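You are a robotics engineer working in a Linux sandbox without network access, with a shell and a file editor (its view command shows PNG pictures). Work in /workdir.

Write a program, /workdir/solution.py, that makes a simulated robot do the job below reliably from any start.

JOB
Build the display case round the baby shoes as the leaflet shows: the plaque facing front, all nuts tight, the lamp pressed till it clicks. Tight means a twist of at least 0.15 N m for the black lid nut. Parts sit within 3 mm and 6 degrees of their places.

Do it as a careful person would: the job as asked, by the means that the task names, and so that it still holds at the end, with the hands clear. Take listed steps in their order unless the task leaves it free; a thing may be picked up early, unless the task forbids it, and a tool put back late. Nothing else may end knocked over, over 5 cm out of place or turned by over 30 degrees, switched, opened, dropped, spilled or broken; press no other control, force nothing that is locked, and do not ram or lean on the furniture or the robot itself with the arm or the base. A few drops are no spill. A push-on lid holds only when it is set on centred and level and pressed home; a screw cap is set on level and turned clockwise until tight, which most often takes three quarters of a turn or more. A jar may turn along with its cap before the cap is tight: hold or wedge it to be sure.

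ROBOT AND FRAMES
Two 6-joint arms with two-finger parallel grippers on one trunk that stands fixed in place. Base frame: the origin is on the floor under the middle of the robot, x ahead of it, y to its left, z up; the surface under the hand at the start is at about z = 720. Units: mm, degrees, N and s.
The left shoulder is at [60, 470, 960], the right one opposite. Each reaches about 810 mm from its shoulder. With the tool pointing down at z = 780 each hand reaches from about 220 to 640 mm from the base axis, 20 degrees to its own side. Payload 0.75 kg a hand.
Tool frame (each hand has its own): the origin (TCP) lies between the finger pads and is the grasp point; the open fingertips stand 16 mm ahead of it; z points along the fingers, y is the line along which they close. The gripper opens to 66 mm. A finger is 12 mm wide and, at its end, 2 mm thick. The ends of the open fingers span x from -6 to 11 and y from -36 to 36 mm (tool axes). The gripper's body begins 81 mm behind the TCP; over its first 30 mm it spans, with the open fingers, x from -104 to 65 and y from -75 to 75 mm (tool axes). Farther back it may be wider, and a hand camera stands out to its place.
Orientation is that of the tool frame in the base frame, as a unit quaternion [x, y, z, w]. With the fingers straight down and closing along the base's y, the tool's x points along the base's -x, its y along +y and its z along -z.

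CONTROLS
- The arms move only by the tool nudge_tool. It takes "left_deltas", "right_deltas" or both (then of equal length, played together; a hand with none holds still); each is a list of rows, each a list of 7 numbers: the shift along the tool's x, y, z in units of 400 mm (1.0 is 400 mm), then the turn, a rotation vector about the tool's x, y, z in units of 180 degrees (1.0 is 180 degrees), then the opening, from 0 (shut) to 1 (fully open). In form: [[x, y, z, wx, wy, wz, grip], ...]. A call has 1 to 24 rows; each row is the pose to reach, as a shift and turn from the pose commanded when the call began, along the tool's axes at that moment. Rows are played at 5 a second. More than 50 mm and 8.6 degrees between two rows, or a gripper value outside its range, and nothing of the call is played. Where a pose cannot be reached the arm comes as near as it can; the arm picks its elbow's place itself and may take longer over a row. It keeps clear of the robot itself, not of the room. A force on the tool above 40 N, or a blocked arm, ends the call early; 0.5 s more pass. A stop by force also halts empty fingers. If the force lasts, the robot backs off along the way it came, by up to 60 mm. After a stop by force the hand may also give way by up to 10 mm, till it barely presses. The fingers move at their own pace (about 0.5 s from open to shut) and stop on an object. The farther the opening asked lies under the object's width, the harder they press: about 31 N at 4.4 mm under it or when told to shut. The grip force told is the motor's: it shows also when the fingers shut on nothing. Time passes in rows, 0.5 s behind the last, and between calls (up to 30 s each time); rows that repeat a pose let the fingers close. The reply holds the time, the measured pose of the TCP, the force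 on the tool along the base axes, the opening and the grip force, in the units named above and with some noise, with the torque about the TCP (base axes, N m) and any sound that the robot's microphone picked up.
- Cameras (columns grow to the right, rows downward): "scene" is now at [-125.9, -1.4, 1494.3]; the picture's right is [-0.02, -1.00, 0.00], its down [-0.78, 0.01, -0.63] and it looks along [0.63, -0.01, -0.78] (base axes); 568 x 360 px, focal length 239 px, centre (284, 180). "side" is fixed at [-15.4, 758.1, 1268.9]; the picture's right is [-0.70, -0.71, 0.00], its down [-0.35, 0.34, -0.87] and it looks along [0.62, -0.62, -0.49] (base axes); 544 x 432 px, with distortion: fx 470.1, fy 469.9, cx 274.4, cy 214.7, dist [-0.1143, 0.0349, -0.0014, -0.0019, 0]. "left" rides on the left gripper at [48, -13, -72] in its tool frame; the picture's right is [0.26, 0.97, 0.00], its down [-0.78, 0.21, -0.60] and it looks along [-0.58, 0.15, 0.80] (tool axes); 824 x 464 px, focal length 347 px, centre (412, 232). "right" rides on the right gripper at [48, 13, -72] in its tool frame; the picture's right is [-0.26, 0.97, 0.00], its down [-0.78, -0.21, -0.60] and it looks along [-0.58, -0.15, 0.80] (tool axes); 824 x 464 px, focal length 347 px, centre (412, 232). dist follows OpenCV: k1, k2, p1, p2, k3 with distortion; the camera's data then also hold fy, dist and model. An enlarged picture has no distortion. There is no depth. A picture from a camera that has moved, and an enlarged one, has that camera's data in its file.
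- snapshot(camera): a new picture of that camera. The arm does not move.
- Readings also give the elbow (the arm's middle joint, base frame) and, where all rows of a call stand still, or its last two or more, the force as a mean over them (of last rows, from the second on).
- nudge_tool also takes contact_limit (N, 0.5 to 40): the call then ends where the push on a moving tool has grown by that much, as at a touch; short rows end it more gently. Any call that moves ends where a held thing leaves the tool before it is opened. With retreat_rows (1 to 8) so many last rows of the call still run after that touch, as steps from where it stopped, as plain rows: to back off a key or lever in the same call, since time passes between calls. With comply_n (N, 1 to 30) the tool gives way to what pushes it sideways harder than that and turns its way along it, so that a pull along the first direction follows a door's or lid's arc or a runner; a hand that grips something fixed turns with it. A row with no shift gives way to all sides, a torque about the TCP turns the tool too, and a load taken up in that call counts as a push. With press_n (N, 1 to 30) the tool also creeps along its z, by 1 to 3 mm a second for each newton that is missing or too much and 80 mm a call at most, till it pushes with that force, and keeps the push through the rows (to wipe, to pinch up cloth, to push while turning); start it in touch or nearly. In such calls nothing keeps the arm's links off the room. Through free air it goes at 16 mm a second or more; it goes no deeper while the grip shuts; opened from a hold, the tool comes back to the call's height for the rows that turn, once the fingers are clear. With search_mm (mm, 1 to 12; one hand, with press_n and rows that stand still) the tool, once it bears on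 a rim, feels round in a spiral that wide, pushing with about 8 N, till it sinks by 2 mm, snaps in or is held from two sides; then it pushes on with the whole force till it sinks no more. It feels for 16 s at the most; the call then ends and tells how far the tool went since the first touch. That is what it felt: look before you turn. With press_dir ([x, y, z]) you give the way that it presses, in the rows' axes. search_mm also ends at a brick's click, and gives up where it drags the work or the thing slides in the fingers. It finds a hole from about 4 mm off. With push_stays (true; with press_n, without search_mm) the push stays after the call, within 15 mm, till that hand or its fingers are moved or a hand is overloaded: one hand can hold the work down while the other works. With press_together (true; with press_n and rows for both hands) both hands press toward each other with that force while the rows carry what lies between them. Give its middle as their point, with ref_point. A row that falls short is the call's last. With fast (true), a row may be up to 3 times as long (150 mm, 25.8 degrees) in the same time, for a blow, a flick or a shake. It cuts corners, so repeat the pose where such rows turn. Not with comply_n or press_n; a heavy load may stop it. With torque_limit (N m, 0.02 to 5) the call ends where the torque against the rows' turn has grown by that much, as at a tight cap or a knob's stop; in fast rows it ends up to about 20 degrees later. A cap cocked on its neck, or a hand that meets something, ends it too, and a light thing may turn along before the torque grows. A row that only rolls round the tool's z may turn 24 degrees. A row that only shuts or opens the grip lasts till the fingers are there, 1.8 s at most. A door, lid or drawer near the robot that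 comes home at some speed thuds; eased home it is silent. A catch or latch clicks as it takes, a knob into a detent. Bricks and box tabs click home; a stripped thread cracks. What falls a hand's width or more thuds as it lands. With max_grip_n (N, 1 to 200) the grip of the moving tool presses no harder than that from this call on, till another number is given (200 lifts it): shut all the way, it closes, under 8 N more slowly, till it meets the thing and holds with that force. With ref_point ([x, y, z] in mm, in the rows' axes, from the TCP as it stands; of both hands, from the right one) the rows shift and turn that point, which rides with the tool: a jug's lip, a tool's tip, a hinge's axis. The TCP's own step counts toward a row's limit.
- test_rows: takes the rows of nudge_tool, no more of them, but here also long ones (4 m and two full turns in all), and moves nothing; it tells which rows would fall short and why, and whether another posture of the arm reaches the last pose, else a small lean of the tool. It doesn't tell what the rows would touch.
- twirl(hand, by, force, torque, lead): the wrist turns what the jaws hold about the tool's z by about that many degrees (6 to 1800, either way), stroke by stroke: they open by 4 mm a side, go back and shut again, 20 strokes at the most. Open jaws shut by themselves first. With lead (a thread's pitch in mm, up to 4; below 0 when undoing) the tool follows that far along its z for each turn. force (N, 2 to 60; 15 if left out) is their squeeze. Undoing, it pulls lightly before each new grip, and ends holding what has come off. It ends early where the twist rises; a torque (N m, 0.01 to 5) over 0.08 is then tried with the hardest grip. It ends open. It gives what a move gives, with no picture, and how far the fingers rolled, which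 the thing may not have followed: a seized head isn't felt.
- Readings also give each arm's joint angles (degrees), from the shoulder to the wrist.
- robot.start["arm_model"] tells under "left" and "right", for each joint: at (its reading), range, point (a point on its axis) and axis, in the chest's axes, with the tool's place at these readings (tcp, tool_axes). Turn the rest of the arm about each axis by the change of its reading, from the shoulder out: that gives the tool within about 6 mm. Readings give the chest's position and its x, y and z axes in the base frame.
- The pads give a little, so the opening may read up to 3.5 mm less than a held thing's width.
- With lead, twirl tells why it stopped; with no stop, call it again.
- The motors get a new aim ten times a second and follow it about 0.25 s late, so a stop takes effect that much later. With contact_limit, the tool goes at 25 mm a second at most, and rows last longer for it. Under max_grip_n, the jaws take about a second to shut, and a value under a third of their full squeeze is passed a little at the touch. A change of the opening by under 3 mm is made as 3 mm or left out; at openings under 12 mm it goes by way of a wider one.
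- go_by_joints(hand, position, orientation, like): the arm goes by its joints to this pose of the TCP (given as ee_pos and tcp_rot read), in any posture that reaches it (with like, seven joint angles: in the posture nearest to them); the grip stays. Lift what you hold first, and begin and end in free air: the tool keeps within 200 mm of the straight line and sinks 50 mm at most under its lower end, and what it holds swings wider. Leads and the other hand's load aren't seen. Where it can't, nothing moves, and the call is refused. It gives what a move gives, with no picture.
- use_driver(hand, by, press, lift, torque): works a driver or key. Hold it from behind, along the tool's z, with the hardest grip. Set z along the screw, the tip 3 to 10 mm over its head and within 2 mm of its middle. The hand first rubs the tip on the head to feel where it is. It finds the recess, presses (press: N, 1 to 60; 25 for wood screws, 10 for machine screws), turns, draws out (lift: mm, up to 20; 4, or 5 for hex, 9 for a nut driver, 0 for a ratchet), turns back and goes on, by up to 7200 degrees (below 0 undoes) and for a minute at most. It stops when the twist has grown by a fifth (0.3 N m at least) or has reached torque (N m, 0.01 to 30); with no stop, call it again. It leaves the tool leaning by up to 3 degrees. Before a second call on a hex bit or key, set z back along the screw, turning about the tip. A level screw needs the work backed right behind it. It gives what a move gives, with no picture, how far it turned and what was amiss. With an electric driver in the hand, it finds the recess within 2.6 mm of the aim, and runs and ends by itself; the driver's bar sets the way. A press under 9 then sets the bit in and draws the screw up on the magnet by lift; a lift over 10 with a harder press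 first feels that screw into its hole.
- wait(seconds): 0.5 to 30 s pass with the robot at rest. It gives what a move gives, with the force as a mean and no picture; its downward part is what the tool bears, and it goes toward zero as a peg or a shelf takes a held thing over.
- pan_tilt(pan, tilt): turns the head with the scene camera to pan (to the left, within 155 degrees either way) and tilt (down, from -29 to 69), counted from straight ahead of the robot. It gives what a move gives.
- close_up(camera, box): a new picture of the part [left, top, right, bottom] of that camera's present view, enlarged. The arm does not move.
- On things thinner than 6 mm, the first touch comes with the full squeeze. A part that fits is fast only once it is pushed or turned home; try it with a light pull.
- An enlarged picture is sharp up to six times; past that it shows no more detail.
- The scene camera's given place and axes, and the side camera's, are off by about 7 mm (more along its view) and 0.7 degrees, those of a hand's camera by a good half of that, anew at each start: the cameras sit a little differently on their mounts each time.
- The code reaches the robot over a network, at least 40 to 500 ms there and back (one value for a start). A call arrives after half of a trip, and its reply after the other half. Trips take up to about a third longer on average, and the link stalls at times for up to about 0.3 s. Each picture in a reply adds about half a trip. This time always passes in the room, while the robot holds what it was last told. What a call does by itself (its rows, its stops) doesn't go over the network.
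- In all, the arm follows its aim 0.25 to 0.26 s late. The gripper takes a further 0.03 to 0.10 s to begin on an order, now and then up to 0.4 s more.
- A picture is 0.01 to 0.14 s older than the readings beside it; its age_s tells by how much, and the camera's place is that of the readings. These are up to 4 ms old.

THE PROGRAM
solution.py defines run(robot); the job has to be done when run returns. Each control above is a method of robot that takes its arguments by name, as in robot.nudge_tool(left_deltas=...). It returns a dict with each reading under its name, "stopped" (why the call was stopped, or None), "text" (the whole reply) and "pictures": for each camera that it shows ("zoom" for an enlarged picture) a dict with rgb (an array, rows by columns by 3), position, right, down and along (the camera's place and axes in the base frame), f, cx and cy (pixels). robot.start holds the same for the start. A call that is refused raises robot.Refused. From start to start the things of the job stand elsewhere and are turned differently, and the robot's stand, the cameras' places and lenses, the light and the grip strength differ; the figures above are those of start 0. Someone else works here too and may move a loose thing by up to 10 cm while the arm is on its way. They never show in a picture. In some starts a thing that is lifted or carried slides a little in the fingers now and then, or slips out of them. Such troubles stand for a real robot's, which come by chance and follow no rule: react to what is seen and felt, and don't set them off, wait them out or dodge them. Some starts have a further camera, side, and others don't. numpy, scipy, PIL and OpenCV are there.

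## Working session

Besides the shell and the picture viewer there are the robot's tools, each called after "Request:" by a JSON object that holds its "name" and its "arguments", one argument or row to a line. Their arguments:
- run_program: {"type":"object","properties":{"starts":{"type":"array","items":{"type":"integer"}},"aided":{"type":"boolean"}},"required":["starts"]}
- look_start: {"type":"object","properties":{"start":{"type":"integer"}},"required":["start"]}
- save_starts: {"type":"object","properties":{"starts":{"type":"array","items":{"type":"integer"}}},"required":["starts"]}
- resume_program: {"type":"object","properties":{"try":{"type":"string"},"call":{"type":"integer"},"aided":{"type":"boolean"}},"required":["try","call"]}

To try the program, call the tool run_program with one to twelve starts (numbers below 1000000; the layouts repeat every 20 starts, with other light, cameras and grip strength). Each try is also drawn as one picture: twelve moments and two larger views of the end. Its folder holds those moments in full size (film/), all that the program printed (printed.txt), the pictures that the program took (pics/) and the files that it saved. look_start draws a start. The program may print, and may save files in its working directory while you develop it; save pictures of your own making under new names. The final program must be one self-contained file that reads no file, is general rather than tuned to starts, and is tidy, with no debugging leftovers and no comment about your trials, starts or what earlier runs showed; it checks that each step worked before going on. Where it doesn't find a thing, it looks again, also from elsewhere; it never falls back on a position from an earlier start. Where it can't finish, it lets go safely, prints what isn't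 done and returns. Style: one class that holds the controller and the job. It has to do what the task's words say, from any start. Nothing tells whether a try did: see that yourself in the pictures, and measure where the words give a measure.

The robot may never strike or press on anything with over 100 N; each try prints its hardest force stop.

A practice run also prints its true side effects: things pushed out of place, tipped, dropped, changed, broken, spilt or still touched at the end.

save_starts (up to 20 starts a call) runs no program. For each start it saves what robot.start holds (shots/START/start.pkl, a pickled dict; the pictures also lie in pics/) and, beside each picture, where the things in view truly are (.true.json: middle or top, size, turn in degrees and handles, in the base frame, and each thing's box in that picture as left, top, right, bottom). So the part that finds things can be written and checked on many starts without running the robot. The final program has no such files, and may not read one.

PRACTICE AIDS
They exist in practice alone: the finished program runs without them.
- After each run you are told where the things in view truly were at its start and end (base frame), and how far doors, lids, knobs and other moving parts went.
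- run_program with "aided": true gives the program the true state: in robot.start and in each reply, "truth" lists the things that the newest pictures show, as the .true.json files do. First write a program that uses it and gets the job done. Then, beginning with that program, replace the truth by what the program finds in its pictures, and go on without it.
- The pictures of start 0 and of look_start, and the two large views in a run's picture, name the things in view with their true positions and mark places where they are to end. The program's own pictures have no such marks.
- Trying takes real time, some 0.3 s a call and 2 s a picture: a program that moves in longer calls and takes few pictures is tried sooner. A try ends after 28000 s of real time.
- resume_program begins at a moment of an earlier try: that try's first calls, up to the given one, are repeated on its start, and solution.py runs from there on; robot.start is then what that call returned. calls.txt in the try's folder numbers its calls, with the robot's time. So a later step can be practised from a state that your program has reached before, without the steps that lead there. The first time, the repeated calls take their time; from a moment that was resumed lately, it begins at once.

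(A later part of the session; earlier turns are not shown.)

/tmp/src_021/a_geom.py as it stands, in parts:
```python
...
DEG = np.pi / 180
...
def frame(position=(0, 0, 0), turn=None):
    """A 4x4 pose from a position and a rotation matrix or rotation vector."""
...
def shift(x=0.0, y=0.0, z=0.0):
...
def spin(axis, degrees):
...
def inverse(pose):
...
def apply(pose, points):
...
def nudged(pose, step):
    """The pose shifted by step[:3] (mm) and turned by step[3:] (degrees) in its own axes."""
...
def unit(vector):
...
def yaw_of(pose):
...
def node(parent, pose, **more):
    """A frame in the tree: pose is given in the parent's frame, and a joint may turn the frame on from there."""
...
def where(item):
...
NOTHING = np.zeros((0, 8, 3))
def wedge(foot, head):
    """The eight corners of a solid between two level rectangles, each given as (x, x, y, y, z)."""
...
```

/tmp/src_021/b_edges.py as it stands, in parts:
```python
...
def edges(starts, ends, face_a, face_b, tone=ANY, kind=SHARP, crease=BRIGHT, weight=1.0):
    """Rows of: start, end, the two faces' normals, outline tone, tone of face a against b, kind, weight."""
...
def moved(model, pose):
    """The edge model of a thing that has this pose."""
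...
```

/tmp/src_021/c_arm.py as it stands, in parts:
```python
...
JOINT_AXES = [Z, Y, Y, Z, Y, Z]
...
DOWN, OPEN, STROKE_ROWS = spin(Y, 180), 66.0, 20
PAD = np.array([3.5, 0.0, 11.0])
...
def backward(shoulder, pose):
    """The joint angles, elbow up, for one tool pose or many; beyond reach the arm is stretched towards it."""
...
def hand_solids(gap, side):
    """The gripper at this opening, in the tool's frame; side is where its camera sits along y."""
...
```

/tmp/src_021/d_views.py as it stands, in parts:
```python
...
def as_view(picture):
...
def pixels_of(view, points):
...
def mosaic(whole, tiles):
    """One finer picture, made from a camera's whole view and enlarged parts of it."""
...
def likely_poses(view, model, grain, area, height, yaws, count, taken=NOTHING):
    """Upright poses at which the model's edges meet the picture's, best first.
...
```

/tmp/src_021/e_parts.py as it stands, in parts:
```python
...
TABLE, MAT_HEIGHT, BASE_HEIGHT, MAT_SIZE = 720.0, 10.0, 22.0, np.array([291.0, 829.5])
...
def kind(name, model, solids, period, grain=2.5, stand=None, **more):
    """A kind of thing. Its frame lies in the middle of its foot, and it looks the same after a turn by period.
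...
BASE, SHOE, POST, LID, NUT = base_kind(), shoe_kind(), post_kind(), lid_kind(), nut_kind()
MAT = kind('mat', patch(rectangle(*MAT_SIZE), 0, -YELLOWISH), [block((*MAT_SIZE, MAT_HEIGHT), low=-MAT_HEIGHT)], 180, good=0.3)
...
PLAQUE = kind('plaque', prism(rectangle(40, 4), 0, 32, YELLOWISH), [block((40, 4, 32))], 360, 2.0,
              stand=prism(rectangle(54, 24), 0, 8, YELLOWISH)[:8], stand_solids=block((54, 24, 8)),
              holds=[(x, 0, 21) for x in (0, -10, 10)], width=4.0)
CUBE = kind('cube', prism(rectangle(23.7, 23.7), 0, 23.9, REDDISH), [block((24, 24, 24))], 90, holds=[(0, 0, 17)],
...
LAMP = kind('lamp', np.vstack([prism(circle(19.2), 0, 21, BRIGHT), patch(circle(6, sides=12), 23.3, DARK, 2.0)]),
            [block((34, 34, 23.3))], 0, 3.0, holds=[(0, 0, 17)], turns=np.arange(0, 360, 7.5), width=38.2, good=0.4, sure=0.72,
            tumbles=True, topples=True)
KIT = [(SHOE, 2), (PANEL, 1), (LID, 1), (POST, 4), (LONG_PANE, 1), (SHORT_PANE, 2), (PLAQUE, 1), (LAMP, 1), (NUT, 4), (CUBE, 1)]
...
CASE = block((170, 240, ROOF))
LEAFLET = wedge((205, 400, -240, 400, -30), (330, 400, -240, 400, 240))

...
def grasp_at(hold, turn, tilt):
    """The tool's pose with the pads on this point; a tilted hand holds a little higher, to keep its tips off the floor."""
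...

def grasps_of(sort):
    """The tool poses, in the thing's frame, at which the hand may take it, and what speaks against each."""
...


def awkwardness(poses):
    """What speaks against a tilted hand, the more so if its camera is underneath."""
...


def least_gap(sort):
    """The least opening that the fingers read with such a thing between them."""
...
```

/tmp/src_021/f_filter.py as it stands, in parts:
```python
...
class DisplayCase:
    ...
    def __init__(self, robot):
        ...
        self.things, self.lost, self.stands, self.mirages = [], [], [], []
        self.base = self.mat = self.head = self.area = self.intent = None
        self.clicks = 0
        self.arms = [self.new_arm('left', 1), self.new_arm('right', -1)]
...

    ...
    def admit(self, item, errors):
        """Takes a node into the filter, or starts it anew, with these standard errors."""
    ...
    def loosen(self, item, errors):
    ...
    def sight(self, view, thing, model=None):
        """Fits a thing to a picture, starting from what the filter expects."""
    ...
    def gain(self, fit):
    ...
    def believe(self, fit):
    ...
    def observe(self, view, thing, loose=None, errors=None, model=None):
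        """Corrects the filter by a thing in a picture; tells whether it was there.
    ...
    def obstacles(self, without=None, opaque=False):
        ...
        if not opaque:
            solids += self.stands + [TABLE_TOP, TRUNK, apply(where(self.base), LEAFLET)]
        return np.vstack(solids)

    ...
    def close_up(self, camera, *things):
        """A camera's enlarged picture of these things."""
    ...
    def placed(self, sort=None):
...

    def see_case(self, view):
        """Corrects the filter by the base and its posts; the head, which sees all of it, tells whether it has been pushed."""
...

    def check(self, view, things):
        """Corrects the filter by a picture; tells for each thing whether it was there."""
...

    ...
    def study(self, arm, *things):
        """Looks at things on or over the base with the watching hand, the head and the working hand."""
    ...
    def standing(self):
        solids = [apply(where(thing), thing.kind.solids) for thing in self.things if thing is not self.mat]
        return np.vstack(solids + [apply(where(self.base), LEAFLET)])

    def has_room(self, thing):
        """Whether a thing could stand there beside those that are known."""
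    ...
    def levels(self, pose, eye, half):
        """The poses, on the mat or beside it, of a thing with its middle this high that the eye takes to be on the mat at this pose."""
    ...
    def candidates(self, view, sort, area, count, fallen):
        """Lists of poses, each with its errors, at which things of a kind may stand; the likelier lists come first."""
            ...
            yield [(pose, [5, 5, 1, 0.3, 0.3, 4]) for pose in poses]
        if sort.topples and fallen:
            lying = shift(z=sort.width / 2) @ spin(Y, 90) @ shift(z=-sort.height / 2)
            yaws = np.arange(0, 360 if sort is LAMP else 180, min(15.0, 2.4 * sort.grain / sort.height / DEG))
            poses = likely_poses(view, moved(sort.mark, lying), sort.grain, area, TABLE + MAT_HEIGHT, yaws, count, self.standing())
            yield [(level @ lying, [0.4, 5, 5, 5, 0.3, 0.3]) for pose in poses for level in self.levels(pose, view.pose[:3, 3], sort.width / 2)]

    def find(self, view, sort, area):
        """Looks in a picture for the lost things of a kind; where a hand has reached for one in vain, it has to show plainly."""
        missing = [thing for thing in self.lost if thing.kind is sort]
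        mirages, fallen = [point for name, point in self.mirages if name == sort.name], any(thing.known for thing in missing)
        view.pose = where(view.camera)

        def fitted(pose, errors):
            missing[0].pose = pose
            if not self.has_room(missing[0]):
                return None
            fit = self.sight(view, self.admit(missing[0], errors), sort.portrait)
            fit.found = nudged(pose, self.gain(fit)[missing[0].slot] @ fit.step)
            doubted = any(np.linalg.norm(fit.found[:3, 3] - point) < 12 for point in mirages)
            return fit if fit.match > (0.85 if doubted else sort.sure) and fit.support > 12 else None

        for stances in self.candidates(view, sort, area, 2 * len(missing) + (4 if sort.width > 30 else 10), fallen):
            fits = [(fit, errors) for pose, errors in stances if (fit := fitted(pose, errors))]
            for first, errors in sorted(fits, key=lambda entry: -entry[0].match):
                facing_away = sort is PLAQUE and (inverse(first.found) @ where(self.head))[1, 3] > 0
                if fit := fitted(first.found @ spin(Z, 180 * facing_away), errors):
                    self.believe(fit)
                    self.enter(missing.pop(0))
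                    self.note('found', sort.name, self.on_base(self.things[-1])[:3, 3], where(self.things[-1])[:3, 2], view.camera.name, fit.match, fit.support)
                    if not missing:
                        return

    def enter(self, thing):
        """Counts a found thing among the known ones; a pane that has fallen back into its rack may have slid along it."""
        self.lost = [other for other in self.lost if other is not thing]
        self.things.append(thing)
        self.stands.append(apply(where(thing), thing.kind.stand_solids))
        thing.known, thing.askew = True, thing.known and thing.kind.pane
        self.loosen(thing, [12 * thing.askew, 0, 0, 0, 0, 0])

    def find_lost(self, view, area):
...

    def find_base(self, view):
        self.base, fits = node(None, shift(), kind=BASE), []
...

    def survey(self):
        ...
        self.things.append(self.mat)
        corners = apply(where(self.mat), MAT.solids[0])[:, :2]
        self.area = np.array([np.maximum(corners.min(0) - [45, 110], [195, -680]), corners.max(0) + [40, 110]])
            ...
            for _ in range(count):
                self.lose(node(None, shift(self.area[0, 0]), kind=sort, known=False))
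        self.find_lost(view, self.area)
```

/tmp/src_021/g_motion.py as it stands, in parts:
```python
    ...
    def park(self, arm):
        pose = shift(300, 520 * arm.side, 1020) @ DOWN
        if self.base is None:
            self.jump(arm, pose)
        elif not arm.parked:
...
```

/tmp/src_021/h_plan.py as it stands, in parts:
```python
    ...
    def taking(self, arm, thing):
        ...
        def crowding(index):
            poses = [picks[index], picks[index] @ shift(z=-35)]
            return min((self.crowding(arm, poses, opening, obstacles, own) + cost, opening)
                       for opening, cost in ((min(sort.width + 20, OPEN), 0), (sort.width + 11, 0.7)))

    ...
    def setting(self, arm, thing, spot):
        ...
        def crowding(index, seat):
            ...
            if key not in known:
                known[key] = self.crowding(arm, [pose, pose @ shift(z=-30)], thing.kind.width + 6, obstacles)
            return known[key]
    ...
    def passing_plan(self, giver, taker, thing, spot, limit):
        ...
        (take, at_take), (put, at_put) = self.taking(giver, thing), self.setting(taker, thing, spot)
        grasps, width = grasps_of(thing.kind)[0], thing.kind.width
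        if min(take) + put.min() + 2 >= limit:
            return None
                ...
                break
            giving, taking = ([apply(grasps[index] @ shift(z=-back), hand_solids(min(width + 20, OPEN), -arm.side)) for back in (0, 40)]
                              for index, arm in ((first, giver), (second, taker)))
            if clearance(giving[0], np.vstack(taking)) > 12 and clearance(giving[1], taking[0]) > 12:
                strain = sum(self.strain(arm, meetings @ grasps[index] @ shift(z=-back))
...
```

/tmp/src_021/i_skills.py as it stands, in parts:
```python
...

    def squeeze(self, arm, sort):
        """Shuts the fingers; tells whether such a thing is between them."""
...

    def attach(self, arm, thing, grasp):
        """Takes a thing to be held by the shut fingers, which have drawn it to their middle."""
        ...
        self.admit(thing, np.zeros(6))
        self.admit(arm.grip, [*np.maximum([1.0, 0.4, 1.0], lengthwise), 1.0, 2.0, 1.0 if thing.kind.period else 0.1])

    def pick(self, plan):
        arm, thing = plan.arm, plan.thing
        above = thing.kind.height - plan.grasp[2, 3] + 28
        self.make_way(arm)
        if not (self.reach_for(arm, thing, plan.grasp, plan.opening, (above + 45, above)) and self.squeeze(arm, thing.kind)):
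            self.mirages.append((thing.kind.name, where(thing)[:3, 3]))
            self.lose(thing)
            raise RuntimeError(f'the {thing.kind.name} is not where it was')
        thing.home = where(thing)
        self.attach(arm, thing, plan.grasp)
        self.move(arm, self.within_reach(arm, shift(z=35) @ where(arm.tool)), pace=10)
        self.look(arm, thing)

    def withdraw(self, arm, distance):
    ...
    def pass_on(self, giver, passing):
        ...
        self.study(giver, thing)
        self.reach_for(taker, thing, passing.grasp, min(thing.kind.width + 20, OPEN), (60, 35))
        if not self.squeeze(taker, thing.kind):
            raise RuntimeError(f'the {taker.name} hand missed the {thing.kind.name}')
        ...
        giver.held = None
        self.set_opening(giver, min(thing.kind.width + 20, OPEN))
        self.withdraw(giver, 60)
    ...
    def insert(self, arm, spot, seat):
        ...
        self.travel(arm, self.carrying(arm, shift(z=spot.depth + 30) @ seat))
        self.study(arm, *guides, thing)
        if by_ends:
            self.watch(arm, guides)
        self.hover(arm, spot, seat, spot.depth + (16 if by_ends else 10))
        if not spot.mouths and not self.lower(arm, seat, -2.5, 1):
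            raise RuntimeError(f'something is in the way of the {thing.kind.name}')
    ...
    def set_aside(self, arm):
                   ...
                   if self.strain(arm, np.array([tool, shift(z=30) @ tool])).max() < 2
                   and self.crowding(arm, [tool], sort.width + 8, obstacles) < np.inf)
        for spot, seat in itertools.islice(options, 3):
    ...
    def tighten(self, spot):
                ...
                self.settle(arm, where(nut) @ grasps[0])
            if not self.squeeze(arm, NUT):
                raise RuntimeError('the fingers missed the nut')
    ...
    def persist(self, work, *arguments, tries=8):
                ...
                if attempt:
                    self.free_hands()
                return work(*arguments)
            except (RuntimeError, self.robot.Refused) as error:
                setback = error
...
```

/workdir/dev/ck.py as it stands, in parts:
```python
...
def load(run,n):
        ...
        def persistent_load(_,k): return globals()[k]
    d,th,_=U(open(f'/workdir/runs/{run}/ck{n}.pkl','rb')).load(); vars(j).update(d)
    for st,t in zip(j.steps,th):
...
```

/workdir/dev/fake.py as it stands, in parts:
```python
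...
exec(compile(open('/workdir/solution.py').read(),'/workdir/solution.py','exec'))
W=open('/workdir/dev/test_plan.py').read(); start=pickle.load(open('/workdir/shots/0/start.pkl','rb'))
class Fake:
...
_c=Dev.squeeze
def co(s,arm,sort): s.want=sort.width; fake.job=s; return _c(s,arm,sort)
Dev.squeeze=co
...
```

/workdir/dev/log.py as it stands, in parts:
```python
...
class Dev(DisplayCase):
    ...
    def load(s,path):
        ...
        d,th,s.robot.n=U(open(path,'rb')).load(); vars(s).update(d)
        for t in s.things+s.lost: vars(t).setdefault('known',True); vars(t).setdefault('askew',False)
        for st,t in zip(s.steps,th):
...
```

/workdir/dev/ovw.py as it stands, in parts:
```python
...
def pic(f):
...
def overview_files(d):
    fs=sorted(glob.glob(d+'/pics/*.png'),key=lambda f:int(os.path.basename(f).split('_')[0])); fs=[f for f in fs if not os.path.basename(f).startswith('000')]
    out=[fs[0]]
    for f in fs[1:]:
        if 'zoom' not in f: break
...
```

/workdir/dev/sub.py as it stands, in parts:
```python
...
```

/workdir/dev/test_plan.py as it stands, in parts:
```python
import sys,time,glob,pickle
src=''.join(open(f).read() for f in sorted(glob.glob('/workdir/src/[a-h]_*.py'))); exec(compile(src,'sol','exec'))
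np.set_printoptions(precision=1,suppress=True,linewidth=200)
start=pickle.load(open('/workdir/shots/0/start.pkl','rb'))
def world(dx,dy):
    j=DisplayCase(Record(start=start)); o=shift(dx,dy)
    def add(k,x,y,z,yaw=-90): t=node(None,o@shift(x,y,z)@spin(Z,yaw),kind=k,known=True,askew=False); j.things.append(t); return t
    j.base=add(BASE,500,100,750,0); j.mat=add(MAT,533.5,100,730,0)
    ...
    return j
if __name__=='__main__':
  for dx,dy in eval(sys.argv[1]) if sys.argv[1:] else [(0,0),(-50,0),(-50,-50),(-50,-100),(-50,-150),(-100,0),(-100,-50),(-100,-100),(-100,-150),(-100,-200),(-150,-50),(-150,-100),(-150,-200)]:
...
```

```bash
cd /workdir && python3 - <<'E'
import sys; sys.path.insert(0,'dev')
from sub import *
E='src/e_parts.py'; F='src/f_filter.py'; G='src/g_motion.py'; H='src/h_plan.py'; I='src/i_skills.py'
# kinds
sub(E,"holds=[(x, 0, 21) for x in (0, -10, 10)], width=4.0)","holds=[(x, 0, 21) for x in (0, -10, 10)], width=4.0, topples=True)")
sub(E,"LEAFLET = wedge((205, 400, -240, 400, -30), (330, 400, -240, 400, 240))","LEAFLET = wedge((171, 366, -240, 400, -8), (296, 366, -240, 400, 262))")
cut(E,"def grasps_of(sort):","def awkwardness",'''def spare_grasps(sort):
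    """Grasps for what lies awkwardly: a hemmed-in shoe with the hand leaned aside, and the fallen plaque by its edges."""
    if sort is SHOE:
        return [grasp_at((x, 0, 15), turn, tilt) @ frame(PAD) @ spin(X, lean) @ frame(-PAD)
                for x in (0, -25, 25) for turn in sort.turns for tilt in range(-40, 41, 10) for lean in (-13, -7, 7, 13)]
    return [spin(X, 90 * side) @ grasp_at((0, 20 * side, 4.8), turn, tilt)
            for side in (1, -1) for turn in (90, 270) for tilt in sort.tilts if sort is PLAQUE]


def grasps_of(sort):
    """The tool poses, in the thing's frame, at which the hand may take it, and what speaks against each."""
    if sort.grasps is None:
        choices, spare = list(itertools.product(np.array(sort.holds, float), sort.turns, sort.tilts)), spare_grasps(sort)
        costs = [np.sum((hold - sort.holds[0]) ** 2) / 1400 + (sort is POST and turn % 90 > 0 or sort.pane and hold[2] > 60)
                 for hold, turn, _ in choices]
        sort.grasps = np.array([grasp_at(*choice) for choice in choices] + spare), np.array(costs + [4.0] * len(spare))
    return sort.grasps


def span(sort, grasp):
    """What the pads span at a grasp."""
    return 40.0 if sort is PLAQUE and abs(grasp[0, 1]) > 0.5 else sort.width


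''')
# views
s=open('/workdir/src/d_views.py').read()
s+='''

def lettering(view, pose):
    """How much the light varies in a picture where a plaque at this pose has its first word; 0 if it faces away."""
    points = np.array([[(x, -2, z) for x in np.arange(-11, 11, 0.5)] for z in np.arange(21, 27, 0.5)])
    pixels = pixels_of(view, apply(pose, points)).astype(np.float32)
    light = np.log(cv2.remap(view.image, pixels, None, cv2.INTER_LINEAR).mean(2) + 20)
    return np.std(light - cv2.blur(light, (13, 1))) * (unit(apply(inverse(pose), view.pose[:3, 3]))[1] < -0.2)
'''
open('/workdir/src/d_views.py','w').write(s)
# filter
sub(F,"""        self.base = self.mat = self.head = self.area = self.intent = None
""","""        self.base, self.mat, self.head, self.area, self.intent = node(None, shift(), kind=BASE, seen=False), None, None, None, None
""")
sub(F,"apply(where(self.base), LEAFLET)]\n        return np.vstack(solids)","apply(where(self.mat), LEAFLET)]\n        return np.vstack(solids)")
sub(F,"return np.vstack(solids + [apply(where(self.base), LEAFLET)])","return np.vstack(solids + [apply(where(self.mat), LEAFLET)])")
cut(F,"    def see_case(self, view):","    def check(",'''    def base_model(self):
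        filled = {tuple(spot.seats[0, :2, 3]) for spot in self.placed()}
        return np.vstack(BASE.body + [rows for middle, rows in BASE.hollows.items() if middle not in filled])

    def see_case(self, view):
        """Corrects the filter by the base and its posts; the head, which sees all of it, tells whether it has been pushed."""
        if view.camera is self.head:
            self.base.seen = self.observe(view, self.base, self.base, [4, 4, 0, 0, 0, 2], self.base_model())
            return self.base.seen
        return any([self.observe(view, self.base, model=self.base_model())] + [self.observe(view, spot.thing) for spot in self.placed(POST)])

''')
cut(F,"        if sort.topples and fallen:","    def enter(",'''        if sort.topples and fallen:
            lying = shift(z=sort.width / 2) @ spin(X, -90) @ shift(z=-sort.height / 2)
            yaws = np.arange(0, 360 if sort is LAMP else 180, min(15.0, 2.4 * sort.grain / sort.height / DEG))
            poses = likely_poses(view, moved(sort.model, lying), sort.grain, area, TABLE + MAT_HEIGHT, yaws, count, self.standing())
            yield [(level @ lying, [5, 0.4, 5, 0.3, 5, 0.3]) for pose in poses for level in self.levels(pose, view.pose[:3, 3], sort.width / 2)]

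    def facing(self, view, pose):
        """The plaque's pose as its lettering tells it. If its back shows, it is taken to stand upright or to have fallen forwards."""
        poses = [pose @ shift(z=16) @ flip @ shift(z=-16) for flip in (shift(), spin(X, 180), spin(Y, 180), spin(Z, 180))]
        shows = [lettering(view, pose) * (pose[2, 2] > -0.5) for pose in poses]
        self.note('lettering', np.array(shows) * 100)
        if max(shows) > 0.022:
            return poses[np.argmax(shows)]
        return max((pose for pose in poses if apply(inverse(pose), view.pose[:3, 3])[1] > 0), key=lambda pose: pose[:3, 2] @ [-1, 0, 3])

    def find(self, view, sort, area):
        """Looks in a picture for the lost things of a kind; where a hand has reached for one in vain, it has to show plainly."""
        missing = [thing for thing in self.lost if thing.kind is sort]
        mirages, fallen = [point for name, point in self.mirages if name == sort.name], any(thing.known for thing in missing)
        view.pose, models = where(view.camera), [sort.portrait] + [sort.model] * (fallen and sort is PLAQUE)

        def fitted(pose, errors):
            missing[0].pose = pose
            if not self.has_room(missing[0]):
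                return None
            fit = max((self.sight(view, self.admit(missing[0], errors), model) for model in models), key=lambda fit: fit.match)
            fit.found = nudged(pose, self.gain(fit)[missing[0].slot] @ fit.step)
            doubted = any(np.linalg.norm(fit.found[:3, 3] - point) < 12 for point in mirages)
            return fit if fit.match > (0.85 if doubted else sort.sure) and fit.support > 12 else None

        for stances in self.candidates(view, sort, area, 2 * len(missing) + (4 if sort.width > 30 else 10), fallen):
            fits = [(fit, errors) for pose, errors in stances if (fit := fitted(pose, errors))]
            for first, errors in sorted(fits, key=lambda entry: -entry[0].match):
                if fit := fitted(first.found, errors):
                    self.believe(fit)
                    thing = self.enter(missing.pop(0))
                    if sort is PLAQUE:
                        view.pose = where(view.camera)
                        thing.pose = self.facing(view, thing.pose)
                        self.admit(thing, np.array(errors) * 0.7)
                    self.note('found', sort.name, self.on_base(thing)[:3, 3], where(thing)[:3, 2], view.camera.name, fit.match, fit.support)
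                    if not missing:
                        return

''')
sub(F,"""        self.stands.append(apply(where(thing), thing.kind.stand_solids))
        thing.known, thing.askew = True, thing.known and thing.kind.pane
        self.loosen(thing, [12 * thing.askew, 0, 0, 0, 0, 0])
""","""        self.stands.append(NOTHING if thing.known else apply(where(thing), thing.kind.stand_solids))
        thing.known, thing.askew = True, thing.known and thing.kind.pane
        self.loosen(thing, [12 * thing.askew, 0, 0, 0, 0, 0])
        return thing
""")
cut(F,"    def find_base(self, view):","        corners = apply(where(self.mat)",'''    def find_base(self, view, yaws):
        """Looks for the base all over the table; tells whether it is there."""
        last, model, fits = self.base.pose, self.base_model(), []
        view.pose = where(view.camera)
        for pose in likely_poses(view, model, BASE.grain, [(250, -350), (700, 350)], TABLE + MAT_HEIGHT + BASE_HEIGHT, yaws, 3):
            self.base.pose = pose
            fits.append((self.sight(view, self.admit(self.base, [8, 8, 0.1, 0.03, 0.03, 4]), model), pose))
        fit, pose = max(fits, key=lambda entry: entry[0].match)
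        self.base.pose = pose if fit.good else last
        if fit.good:
            self.believe(fit)
        return fit.good

    def regain_base(self):
        if not self.see_case(self.close_up(self.head, self.base)):
            if not self.find_base(self.overview(), yaw_of(where(self.base)) + np.arange(-60, 61, 6)):
                raise RuntimeError('the base is not in sight')

    def survey(self):
        """Finds the base, the mat and the parts that the head can see."""
        for pan in (0, 10, -10):
            self.turn_head(pan)
            view = self.overview()
            if self.find_base(view, np.arange(0, 360, 6)):
                break
        else:
            raise RuntimeError('the base is not in sight')
        self.things.append(self.base)
        self.mat = self.admit(node(None, where(self.base) @ shift(33.5, 0, -BASE_HEIGHT), kind=MAT), [6, 6, 0.1, 0.03, 0.03, 1])
        self.observe(view, self.mat)
        self.things.append(self.mat)
''')
sub(F,"kind=sort, known=False))","kind=sort, known=False, home=None))")
sub(G,"        if self.base is None:\n            self.jump","        if self.mat is None:\n            self.jump")
# plan
sub(H,"""            poses = [picks[index], picks[index] @ shift(z=-35)]
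""","""            poses, width = [picks[index], picks[index] @ shift(z=-35)], span(sort, grasps[index])
""")
sub(H,"((min(sort.width + 20, OPEN), 0), (sort.width + 11, 0.7))","((min(width + 20, OPEN), 0), (width + 11, 0.7))")
sub(H,"thing.kind.width + 6, obstacles)","span(thing.kind, grasps[index]) + 6, obstacles)")
sub(H,"""        grasps, width = grasps_of(thing.kind)[0], thing.kind.width
""","""        grasps = grasps_of(thing.kind)[0]
""")
sub(H,"""            giving, taking = ([apply(grasps[index] @ shift(z=-back), hand_solids(min(width + 20, OPEN), -arm.side)) for back in (0, 40)]
                              for index, arm in ((first, giver), (second, taker)))
""","""            giving, taking = ([apply(grasp @ shift(z=-back), hand_solids(opening_for(thing.kind, grasp), -arm.side)) for back in (0, 40)]
                              for grasp, arm in ((grasps[first], giver), (grasps[second], taker)))
""")
sub(H,"((min(width + 20, OPEN), 0), (width + 11, 0.7))","((opening_for(sort, grasps[index]), 0), (span(sort, grasps[index]) + 11, 0.7))")
sub(H,"""            poses, width = [picks[index], picks[index] @ shift(z=-35)], span(sort, grasps[index])
""","""            poses = [picks[index], picks[index] @ shift(z=-35)]
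""")
sub(E,"def awkwardness",'''def opening_for(sort, grasp):
    return min(span(sort, grasp) + 20, OPEN)


def awkwardness''')
# skills
cut(I,"    def squeeze(","    def attach(",'''    def squeeze(self, arm, sort, grasp):
        """Shuts the fingers; tells whether such a thing is between them."""
        self.set_opening(arm, 0)
        return least_gap(sort) < arm.gap < span(sort, grasp) * 1.45 + 3

''')
sub(I,"lengthwise), 1.0, 2.0, 1.0 if","lengthwise), 1 + 30 * abs(grasp[2, 1]), 2.0, 1.0 if")
cut(I,"    def pick(self, plan):","        self.attach(arm, thing, plan.grasp)",'''    def pick(self, plan):
        """Takes a thing and lifts it; at a flat one the fingertips go down until they touch the floor."""
        arm, thing, sort = plan.arm, plan.thing, plan.thing.kind
        above, deeper = sort.height - plan.grasp[2, 3] + 28, 2.5 * (span(sort, plan.grasp) != sort.width)
        grasp = frame(-deeper * where(thing)[2, :3]) @ plan.grasp
        self.make_way(arm)
        if not (self.reach_for(arm, thing, grasp, plan.opening, (above + 45, above)) and self.squeeze(arm, sort, grasp)):
            self.mirages.append((sort.name, where(thing)[:3, 3]))
            self.lose(thing)
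            raise RuntimeError(f'the {sort.name} is not where it was')
        if thing.home is None:
            thing.home = where(thing)
''')
sub(I,"passing.grasp, min(thing.kind.width + 20, OPEN), (60, 35))","passing.grasp, opening_for(thing.kind, passing.grasp), (60, 35))")
sub(I,"self.squeeze(taker, thing.kind):","self.squeeze(taker, thing.kind, passing.grasp):")
sub(I,"self.set_opening(giver, min(thing.kind.width + 20, OPEN))","self.set_opening(giver, giver.gap + 20)")
sub(I,"self.squeeze(arm, NUT):","self.squeeze(arm, NUT, grasps[0]):")
sub(I,"""        self.study(arm, *guides, thing)
        if by_ends:""","""        self.study(arm, *guides, thing)
        if spot.mouths and not self.base.seen:
            raise RuntimeError('the base is not where it was')
        if by_ends:""")
sub(I,"not self.lower(arm, seat, -2.5, 1):","not self.lower(arm, seat, -2.5, 4):")
sub(I,"[tool], sort.width + 8, obstacles)","[tool], arm.gap + 9, obstacles)")
sub(I,"""                    self.free_hands()
                return work""","""                    self.free_hands()
                    self.regain_base()
                return work""")
sub('dev/test_plan.py',"known=True,askew=False)","known=True,askew=False,home=None,seen=True)")
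sub('dev/fake.py',"def co(s,arm,sort): s.want=sort.width; fake.job=s; return _c(s,arm,sort)","def co(s,arm,sort,g): s.want=span(sort,g); fake.job=s; return _c(s,arm,sort,g)")
sub('dev/ck.py',"vars(t).setdefault('askew',False)","vars(t).setdefault('askew',False); vars(t).setdefault('home',None); vars(t).setdefault('seen',True)")
sub('dev/log.py',"vars(t).setdefault('askew',False)","vars(t).setdefault('askew',False); vars(t).setdefault('home',None); vars(t).setdefault('seen',True)")
E
cat > dev/test_letter.py <<'E'
import sys,time,glob,pickle
sys.path.insert(0,'/workdir/dev'); sys.path.insert(0,'/workdir')
from ovw import pic,overview_files
src=''.join(open(f).read() for f in sorted(glob.glob('/workdir/src/[a-i]_*.py'))); exec(compile(src,'sol','exec'))
np.set_printoptions(precision=1,suppress=True,linewidth=200)
start=pickle.load(open('/workdir/shots/0/start.pkl','rb'))
class T(DisplayCase):
    def note(self,*a):
        if a[0]=='lettering' or a[0]=='found' and a[1]=='plaque': print('   ',*a,end='')
    def turn_head(self,pan): pass
    def overview(self):
        v=self.v; self.head=self.head or self.admit(node(None,v.pose,name='scene',lens=v),[7,7,10,.7,.7,.7]); v.camera=self.head
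        for a in self.arms:
            a.joints=backward(a.shoulder,shift(300,520*a.side,1020)@DOWN)
            for s,ax,q in zip(a.seats,JOINT_AXES,a.joints): s.turn=spin(ax,q)
        return v
def surveyed(d):
    V=[as_view(pic(f)) for f in overview_files(d)]; j=T(Record(start=start)); j.v=mosaic(V[0],V[1:]); j.survey(); return j
if __name__=='__main__':
  KIT[:]=[(PLAQUE,1)]
  for d in sum([sorted(glob.glob('/workdir/runs/'+a)) for a in sys.argv[1:]],[]):
    try: print(d[-12:],end=''); j=surveyed(d); print(' front',where(j.things[2])[:3,1]*-1)
    except Exception as e: print(repr(e))
E
python3 dev/test_letter.py '021*' '020*'
```

```text
021_start261IndexError('list index out of range')
021_start262IndexError('list index out of range')
021_start263IndexError('list index out of range')
021_start264IndexError('list index out of range')
021_start266IndexError('list index out of range')
021_start267IndexError('list index out of range')
021_start269IndexError('list index out of range')
021_start272IndexError('list index out of range')
021_start274IndexError('list index out of range')
021_start277IndexError('list index out of range')
021_start278IndexError('list index out of range')
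021_start279IndexError('list index out of range')
020_start221IndexError('list index out of range')
020_start225IndexError('list index out of range')
020_start227IndexError('list index out of range')
020_start229IndexError('list index out of range')
020_start237IndexError('list index out of range')
020_start238IndexError('list index out of range')
020_start240IndexError('list index out of range')
020_start243IndexError('list index out of range')
```

```bash
cd /workdir && python3 - <<'E'
import sys; sys.path.insert(0,'dev')
from sub import *
sub('dev/ovw.py',"    out=[fs[0]]\n","    while 'zoom' not in fs[1]: fs=fs[1:]\n    out=[fs[0]]\n")
E
python3 dev/test_letter.py '021*' '020*' '017*'
```

```text
021_start261    lettering [0.  0.  0.  8.7]    found plaque [   0.3 -364.9  -22. ] [-0.  0.  1.] scene 0.6630096605927175 77.14956419677647 front [-1.  0. -0.]
021_start262    lettering [ 0.   0.   0.  12.3]    found plaque [   0.1 -364.5  -22.1] [-0.  0.  1.] scene 0.6895322977723691 75.26559662076009 front [-1.  0. -0.]
021_start263    lettering [ 0.   0.   0.  10.3]    found plaque [   0.1 -364.9  -22. ] [-0. -0.  1.] scene 0.6724858337654458 73.50591548351208 front [-1.  0. -0.]
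021_start264    lettering [ 0.   0.   0.  13.2]    found plaque [   0.4 -364.4  -22.1] [-0.  0.  1.] scene 0.6724915229954825 74.24146577375754 front [-1. -0. -0.]
021_start266    lettering [ 0.   0.   0.  13.8]    found plaque [   0.2 -364.6  -22. ] [-0.  0.  1.] scene 0.6932984168789047 74.81630311571334 front [-1. -0. -0.]
021_start267    lettering [0.  0.  0.  8.6]    found plaque [   0.  -364.6  -22. ] [-0.  0.  1.] scene 0.6612264292752965 74.20127885756331 front [-1. -0. -0.]
021_start269    lettering [ 0.  0.  0. 10.]    found plaque [   0.1 -364.6  -22. ] [-0.  0.  1.] scene 0.6685486650448981 76.4638364420741 front [-1. -0. -0.]
021_start272    lettering [ 0.   0.   0.  11.3]    found plaque [  -0.  -364.6  -22.1] [-0.  0.  1.] scene 0.6859007347016546 73.09608468041444 front [-1. -0. -0.]
021_start274    lettering [ 0.   0.   0.  10.5]    found plaque [   0.1 -364.6  -22.1] [-0.  0.  1.] scene 0.605289034970258 69.52569116563713 front [-1.  0. -0.]
021_start277    lettering [ 0.   0.   0.  11.3]    found plaque [   0.1 -364.6  -22.1] [-0.  0.  1.] scene 0.686509278369948 79.27119500978695 front [-1. -0. -0.]
021_start278    lettering [0.  0.  0.  9.3]    found plaque [   0.1 -364.9  -22.1] [-0.  0.  1.] scene 0.6658923875947725 71.79767652437836 front [-1. -0. -0.]
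021_start279    lettering [ 0.   0.   0.  11.3]    found plaque [  -0.  -364.8  -22.1] [-0.  0.  1.] scene 0.6524805494507055 70.37775401307591 front [-1.  0. -0.]
020_start221    lettering [0. 0. 0. 8.]    found plaque [   0.3 -364.6  -22.1] [-0.  0.  1.] scene 0.6567649364495972 77.59026882330623 front [-1. -0. -0.]
020_start225    lettering [0.  0.  0.  9.3]    found plaque [   0.1 -364.7  -22. ] [-0.  0.  1.] scene 0.6422528441505431 73.4217449324971 front [-1. -0. -0.]
020_start227    lettering [0.  0.  0.  9.5]    found plaque [   0.1 -364.6  -22.1] [-0.  0.  1.] scene 0.6722228130122471 76.30111910175388 front [-1.  0. -0.]
020_start229    lettering [0.  0.  0.  7.8]    found plaque [  -0.2 -364.7  -22.1] [-0.  0.  1.] scene 0.6542096441324063 76.518995474036 front [-1.  0. -0.]
020_start237    lettering [ 0.   0.   0.  14.3]    found plaque [   0.6 -364.4  -22.1] [ 0. -0.  1.] scene 0.7005514678786533 81.79897959410916 front [-1. -0.  0.]
020_start238    lettering [ 0.   0.   0.  10.3]    found plaque [   0.2 -364.7  -22.1] [-0.  0.  1.] scene 0.6435254438509778 68.34987479986445 front [-1. -0. -0.]
020_start240    lettering [0.  0.  0.  8.2]    found plaque [   0.3 -364.8  -22.2] [0. 0. 1.] scene 0.6901182590885663 72.31858268736431 front [-1.  0.  0.]
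020_start243    lettering [0. 0. 0. 9.]    found plaque [   0.3 -364.7  -22.1] [-0.  0.  1.] scene 0.647932243189183 69.74814812579282 front [-1. -0. -0.]
017_start201    lettering [0.  0.  0.  8.4]    found plaque [   0.1 -364.8  -22. ] [-0.  0.  1.] scene 0.6067973421759574 70.88482766403773 front [-1.  0. -0.]
017_start203    lettering [0. 0. 0. 8.]    found plaque [   0.4 -364.7  -22.2] [-0.  0.  1.] scene 0.6437466591975157 69.08436151628487 front [-1. -0. -0.]
017_start205    lettering [0.  0.  0.  7.5]    found plaque [  -0.1 -364.6  -22.1] [-0.  0.  1.] scene 0.6279995842913557 71.58286306003936 front [-1. -0. -0.]
017_start207    lettering [0.  0.  0.  7.4]    found plaque [  -0.1 -364.7  -22.1] [-0.  0.  1.] scene 0.6617043417152491 74.7695722920737 front [-1. -0. -0.]
017_start212    lettering [ 0.   0.   0.  12.8]    found plaque [   0.3 -364.7  -22.1] [-0.  0.  1.] scene 0.6619127900510456 71.15342961497043 front [-1.  0. -0.]
017_start213    lettering [0.  0.  0.  9.2]    found plaque [   0.1 -364.7  -22. ] [-0.  0.  1.] scene 0.6693664336657776 76.47355482822223 front [-1. -0. -0.]
017_start218    lettering [0.  0.  0.  9.9]    found plaque [   0.  -364.9  -22.1] [-0.  0.  1.] scene 0.668878707798576 70.95230771287318 front [-1. -0. -0.]
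017_start220    lettering [0.  0.  0.  8.9]    found plaque [   0.1 -364.7  -22.2] [-0.  0.  1.] scene 0.7070378823046642 71.98326758449333 front [-1. -0. -0.]
```

```bash
cd /workdir && cat > /tmp/t1.py <<'E'
exec(open('/workdir/dev/test_letter.py').read().split("if __name__")[0])
d='/workdir/runs/020_start221'
j=surveyed(d); print()
pl=[t for t in j.things if t.kind is PLAQUE][0]
for t in [t for t in j.things if t.kind is SHOE]: j.things=[x for x in j.things if x is not t]
j.lost=[]; j.lose(pl)
V=[as_view(pic(d+'/pics/'+f)) for f in ['142_scene.png']+[f'{k}_zoom.png' for k in range(143,149)]]
j.v=mosaic(V[0],V[1:]); v=j.overview(); j.see_case(v); t=time.time(); j.find_lost(v,j.area); print('\n',time.time()-t,where(pl))
spot=j.steps[1][0]
t=time.time(); p=j.plan([pl],spot); print(time.time()-t)
def show(p):
    if p is None: print(None); return
    pk=where(p.thing)@p.grasp; st=where(j.base)@p.seat@p.grasp
    print(p.arm.name,round(p.cost,1),'relay' if p.spot is not spot else 'direct','pass' if p.passing else '','pick z',pk[:3,2],'x',pk[:3,0],'set z',st[:3,2],'at',p.seat[:3,3],yaw_of(p.seat),'span',span(PLAQUE,p.grasp),p.opening)
show(p)
home=pl.pose.copy()
for flip in (shift(),spin(X,180),spin(Y,180),spin(Z,180)):
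    for yaw in (0,45,90):
        pl.pose=frame(apply(home,[0,0,16]))@spin(Z,yaw)@frame(turn=home[:3,:3])@flip@shift(z=-16); t=time.time(); p=j.plan([pl],spot); print(round(time.time()-t,1),end=' '); show(p)
E
python3 /tmp/t1.py
```

```text
    lettering [0.  0.  0.  8.1]    found plaque [   0.4 -364.7  -22.1] [-0.  0.  1.] scene 0.6550585693017577 77.39024209841594
    lettering [ 0.5  0.  13.4  0. ]    found plaque [ -13.2 -198.6  -19.7] [ 1.  -0.2 -0. ] scene 0.841181812508283 48.64885209425149
 7.2012779712677 [[  -0.2   -0.     1.   333. ]
 [  -1.    -0.    -0.2 -293.5]
 [   0.    -1.    -0.   732.2]
 [   0.     0.     0.     1. ]]
10.683447122573853
right 9.9 direct pass pick z [ 0.1 -0.  -1. ] x [ 1.  -0.2  0.1] set z [1.  0.  0.1] at [-36. -71.  -8.] -90.0 span 40.0 60.0
10.9 right 9.9 direct pass pick z [ 0.1 -0.  -1. ] x [ 1.  -0.2  0.1] set z [1.  0.  0.1] at [-36. -71.  -8.] -90.0 span 40.0 60.0
10.4 right 10.3 direct pass pick z [ 0.1  0.1 -1. ] x [-0.8 -0.6 -0.2] set z [1.  0.  0.2] at [-36. -71.  -8.] -90.0 span 40.0 60.0
10.2 right 9.7 direct pass pick z [ 0.   0.2 -1. ] x [0.1 1.  0.2] set z [1.  0.  0.2] at [-36. -71.  -8.] -90.0 span 40.0 60.0
12.3 right 9.6 direct pass pick z [-0.2  0.  -1. ] x [-1.   0.1  0.2] set z [-1.  -0.   0.2] at [-36. -71.  -8.] -90.0 span 40.0 60.0
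10.2 right 10.2 direct pass pick z [-0.1 -0.1 -1. ] x [-0.8 -0.6  0.1] set z [-1.  -0.   0.1] at [-36. -71.  -8.] -90.0 span 40.0 60.0
11.8 right 9.6 direct pass pick z [-0.  -0.2 -1. ] x [-0.1 -1.   0.2] set z [-1.  -0.   0.2] at [-36. -71.  -8.] -90.0 span 40.0 60.0
12.1 right 9.6 direct pass pick z [-0.2  0.  -1. ] x [-1.   0.1  0.2] set z [1.  0.  0.2] at [-36. -71.  -8.] -90.0 span 40.0 60.0
10.1 right 10.2 direct pass pick z [-0.1 -0.1 -1. ] x [-0.8 -0.6  0.1] set z [1.  0.  0.1] at [-36. -71.  -8.] -90.0 span 40.0 60.0
11.8 right 9.6 direct pass pick z [-0.  -0.2 -1. ] x [-0.1 -1.   0.2] set z [1.  0.  0.2] at [-36. -71.  -8.] -90.0 span 40.0 60.0
10.1 right 9.9 direct pass pick z [ 0.1 -0.  -1. ] x [ 1.  -0.2  0.1] set z [-1.  -0.   0.1] at [-36. -71.  -8.] -90.0 span 40.0 60.0
9.9 right 10.3 direct pass pick z [ 0.1  0.1 -1. ] x [-0.8 -0.6 -0.2] set z [-1.  -0.   0.2] at [-36. -71.  -8.] -90.0 span 40.0 60.0
10.0 right 9.7 direct pass pick z [ 0.   0.2 -1. ] x [0.1 1.  0.2] set z [-1.  -0.   0.2] at [-36. -71.  -8.] -90.0 span 40.0 60.0
```

```bash
cd /workdir && python3 - <<'E'
import sys; sys.path.insert(0,'dev')
from sub import *
E='src/e_parts.py'; F='src/f_filter.py'; G='src/g_motion.py'; H='src/h_plan.py'; I='src/i_skills.py'
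cut(F,"    def facing(self","    def find(self","")
s=open('/workdir/src/d_views.py').read()
s+='''

def true_way_round(view, pose):
    """The half turn, if any, that puts a plaque fitted at this pose the way round that its lettering tells.

    If its back shows, it is taken to stand upright or to have fallen forwards.
    """
    flips = [shift(z=16) @ turn @ shift(z=-16) for turn in (shift(), spin(X, 180), spin(Y, 180), spin(Z, 180))]
    flips = [flip for flip in flips if (pose @ flip)[2, 2] > -0.5]
    shows = [lettering(view, pose @ flip) for flip in flips]
    if max(shows) > 0.03:
        return flips[np.argmax(shows)]
    return max(flips, key=lambda flip: unit((inverse(pose @ flip) @ view.pose)[:3, 3])[1] * 3 - (pose @ flip)[0, 2])
'''
open('/workdir/src/d_views.py','w').write(s)
cut(F,"                if fit := fitted(first.found, errors):","                    self.note('found'","""                flip = true_way_round(view, where(view.camera) @ first.pose) if sort is PLAQUE else shift()
                if fit := fitted(first.found @ flip, errors):
                    self.believe(fit)
                    self.enter(missing.pop(0))
""")
sub(F,"self.note('found', sort.name, self.on_base(thing)[:3, 3], where(thing)[:3, 2],","self.note('found', sort.name, self.on_base(self.things[-1])[:3, 3], where(self.things[-1])[:3, 2], where(self.things[-1])[:3, 1],")
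sub(F,"        self.loosen(thing, [12 * thing.askew, 0, 0, 0, 0, 0])\n        return thing\n","        self.loosen(thing, [12 * thing.askew, 0, 0, 0, 0, 0])\n")
E
sed -i 's/^home=pl.pose.copy()/sys.exit()/' /tmp/t1.py; python3 /tmp/t1.py; python3 dev/test_letter.py '021_start26*'
cat > /tmp/t2.py <<'E'
exec(open('/workdir/dev/test_plan.py').read().split("if __name__")[0])
def show(j,p,spot):
    if p is None: return 'NONE'
    pk=where(p.thing)@p.grasp; st=where(j.base)@p.seat@p.grasp
    return f"{p.arm.name[0]}{p.cost:.0f}{'R' if p.spot is not spot else ''}{'P' if p.passing else ''}/{np.degrees(np.arccos(-pk[2,2])):.0f}"
for dx,dy in [(0,0),(-50,0),(-50,-150),(-100,-50),(-150,-50),(-100,-200)]:
    j=world(dx,dy); out=[]; t0=time.time()
    for sp,t in zip(j.steps[0],[t for t in j.things if t.kind is SHOE]): t.parent,t.pose=j.base,sp.seats[0]; sp.thing=t
    pl=[t for t in j.things if t.kind is PLAQUE][0]; spot=j.steps[1][0]
    for (x,y),up,yaw in (((-10,-200),1,-90),((-30,-300),0,90),((-40,-365),0,90),((-20,-250),1,-50)):
        pl.pose=where(j.base)@shift(x,y,-20)@spin(Z,yaw)@spin(X,-90)@spin(Z,0 if up else 180)@shift(z=-16)
        out.append(show(j,j.plan([pl],spot),spot))
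    print((dx,dy),round(time.time()-t0),out)
E
python3 /tmp/t2.py
```

```text
    found plaque [   0.4 -364.7  -22.1] [-0.  0.  1.] [1. 0. 0.] scene 0.6550585689831367 77.39024206531928
    found plaque [ -12.8 -198.8  -19.9] [ 1.  -0.2 -0. ] [-0. -0. -1.] scene 0.8339543125009449 49.34455201488296
 6.515836238861084 [[  -0.2   -0.     1.   333.5]
 [  -1.    -0.    -0.2 -293.7]
 [   0.    -1.    -0.   732.1]
 [   0.     0.     0.     1. ]]
9.824224710464478
right 9.9 direct pass pick z [ 0.1 -0.  -1. ] x [ 1.  -0.2  0.1] set z [1.  0.  0.1] at [-36. -71.  -8.] -90.0 span 40.0 60.0
021_start261    found plaque [   0.3 -364.9  -22. ] [-0.  0.  1.] [ 1. -0.  0.] scene 0.6630096605932858 77.14956419652344 front [-1.  0. -0.]
021_start262    found plaque [   0.1 -364.5  -22.1] [-0.  0.  1.] [ 1. -0.  0.] scene 0.689540438559937 75.26651985728148 front [-1.  0. -0.]
021_start263    found plaque [   0.1 -364.9  -22. ] [-0. -0.  1.] [ 1. -0.  0.] scene 0.6724858337654464 73.50591548351215 front [-1.  0. -0.]
021_start264    found plaque [   0.4 -364.4  -22.1] [-0.  0.  1.] [1. 0. 0.] scene 0.6724927647880289 74.2415748030237 front [-1. -0. -0.]
021_start266    found plaque [   0.2 -364.6  -22. ] [-0.  0.  1.] [1. 0. 0.] scene 0.6932960696996786 74.81605242937825 front [-1. -0. -0.]
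021_start267    found plaque [   0.  -364.6  -22. ] [-0.  0.  1.] [1. 0. 0.] scene 0.6612146588668762 74.1999542485639 front [-1. -0. -0.]
021_start269    found plaque [   0.1 -364.6  -22. ] [-0.  0.  1.] [1. 0. 0.] scene 0.6685486646366305 76.46383634829064 front [-1. -0. -0.]
(0, 0) 36 ['NONE', 'NONE', 'NONE', 'NONE']
(-50, 0) 64 ['NONE', 'NONE', 'NONE', 'NONE']
(-50, -150) 42 ['NONE', 'NONE', 'NONE', 'NONE']
(-100, -50) 55 ['NONE', 'NONE', 'NONE', 'NONE']
(-150, -50) 71 ['NONE', 'NONE', 'NONE', 'NONE']
(-100, -200) 32 ['NONE', 'NONE', 'NONE', 'NONE']
```

```bash
cd /workdir && sed -i 's/shift(x,y,-20)@spin/shift(x,y,-18)@spin/' /tmp/t2.py && python3 /tmp/t2.py
```

```text
(0, 0) 15 ['r8P/10', 'r8P/5', 'r8P/5', 'r8P/0']
(-50, 0) 27 ['r7P/0', 'r7P/0', 'r7P/0', 'r7P/0']
(-50, -150) 35 ['NONE', 'r16R/45', 'r17R/40', 'NONE']
(-100, -50) 26 ['r7P/5', 'r7P/5', 'r7P/5', 'r7P/0']
(-150, -50) 41 ['r7P/5', 'r7P/5', 'r7P/5', 'r7P/0']
(-100, -200) 38 ['NONE', 'r18R/30', 'NONE', 'NONE']
```

```bash
cd /workdir && cat > /tmp/t3.py <<'E'
import sys,time; sys.path.insert(0,'/workdir/dev')
from ck import *
j=load('021_start266',56)
sh=[t for t in j.things if t.kind is SHOE and t.parent is None][0]; spot=j.steps[0][1]
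for x,y,yaw in ((16.5,-234.7,-94),(16.5,-234.7,-90),(22,-234.7,-90),(28,-234.7,-90),(-30,-150,0),(-30,-155,0)):
    sh.pose=where(j.base)@shift(x,y,-21.9)@spin(Z,yaw); t=time.time(); p=j.plan([sh],spot)
    print(x,y,yaw,round(time.time()-t,1),p and (p.arm.name,round(p.cost,1),p.grasp[2,1],p.opening,apply(p.grasp,PAD),bool(p.passing)))
E
python3 /tmp/t3.py; python3 dev/test_plan.py "[(0,0),(-50,0),(-50,-150),(-100,-200),(-150,-50)]"
```

```text
16.5 -234.7 -94 0.9 ('right', np.float64(10.7), np.float64(-0.22495105434386498), 63.0, array([25.,  0., 15.]), False)
16.5 -234.7 -90 0.9 ('right', np.float64(10.7), np.float64(-0.22495105434386498), 63.0, array([ 0.,  0., 15.]), False)
22 -234.7 -90 0.9 ('right', np.float64(11.5), np.float64(-0.22495105434386498), 54.0, array([ 0.,  0., 15.]), False)
28 -234.7 -90 0.9 None
-30 -150 0 0.8 None
-30 -155 0 0.8 ('right', np.float64(10.6), np.float64(0.12186934340514748), 54.0, array([25.,  0., 15.]), False)
(0, 0) 16.0 shoe:r-45@42>l+20/6 shoe:r-45@42>l-10@-15/7 plaq:r-25@10/3 cube:r-25/8 RELAY cube:l-30/4 post:l+40d/7 post:l-25/2 post:l-35/3 post:l+50d/9 gree:r-45@60>l-35/18 shor:r-30@45>l-25@-15/5 shor:r-25@15/4 long:r-35@30/5 lid:l+5/0 nut:l-35/4 Tr45x11 nut:l+5/2 Tl0x20 nut:l-10/3 Tr15x20 nut:l+0/2 Tl0x20 lamp:l+5/1
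(-50, 0) 15.9 shoe:r-45@42>l+20/5 shoe:r-25@42/6 plaq:r-15@10/2 cube:r-30/4 post:l-35/3 post:l-20/1 post:l-35/3 post:l+35d/6 gree:r-25@45>l-30@-15/7 shor:r-35@45>l-20@-15/5 shor:r-10@15/2 long:r-30/2 lid:l+0/0 nut:l-30/3 Tr40x14 nut:l+0/2 Tl0x20 nut:l+5/2 Tr0x20 nut:l+0/2 Tl0x20 lamp:l+0/1
(-50, -150) 26.4 shoe:r-20/2 shoe:r+5/2 plaq:r-15@-10/1 cube:r-5/1 post:r-20/1 post:l-40/4 post:r-30/2 post:r+35d/5 gree:r-15@15/3 shor:r-35@15/5 shor:r+0/0 long:r+0/0 lid:l-25/1 nut:l-10/8 RELAY nut:r-15/3 Tr0x20 nut:l-15/3 Tl30x17 nut:l-40/4 Tr0x20 nut:l+0/2 Tl0x20 lamp:l-25/3
(-100, -200) 41.4 shoe:r+0/0 shoe:r+0/1 plaq:r-15@-10/1 cube:r-10/1 post:r+0/0 post:r-20/1 post:r-20/1 post:r-35/3 gree:r+0/0 shor:r-5/1 shor:r+0/0 long:r+0/0 lid:l-30/2 nut:r+25/4 Tr0x20 nut:l-15/3 Tl30x17 nut:l-45/5 Tr0x20 nut:l+0/2 Tl0x20 lamp:l-30/3
(-150, -50) 20.7 shoe:r-30@15/2 shoe:r+10@15/2 plaq:r-5/1 cube:r+5/1 post:r-20/1 post:l+0/0 post:l+10/0 post:l-25/1 gree:r-15@-15/2 shor:r-30@45>l-25@-15/5 shor:r+0/0 long:r+5/0 lid:l+0/0 nut:l-20/3 Tr0x20 nut:l+0/2 Tl0x20 nut:l-5/2 Tr0x20 nut:l-10/2 Tl0x20 lamp:l+0/1
```

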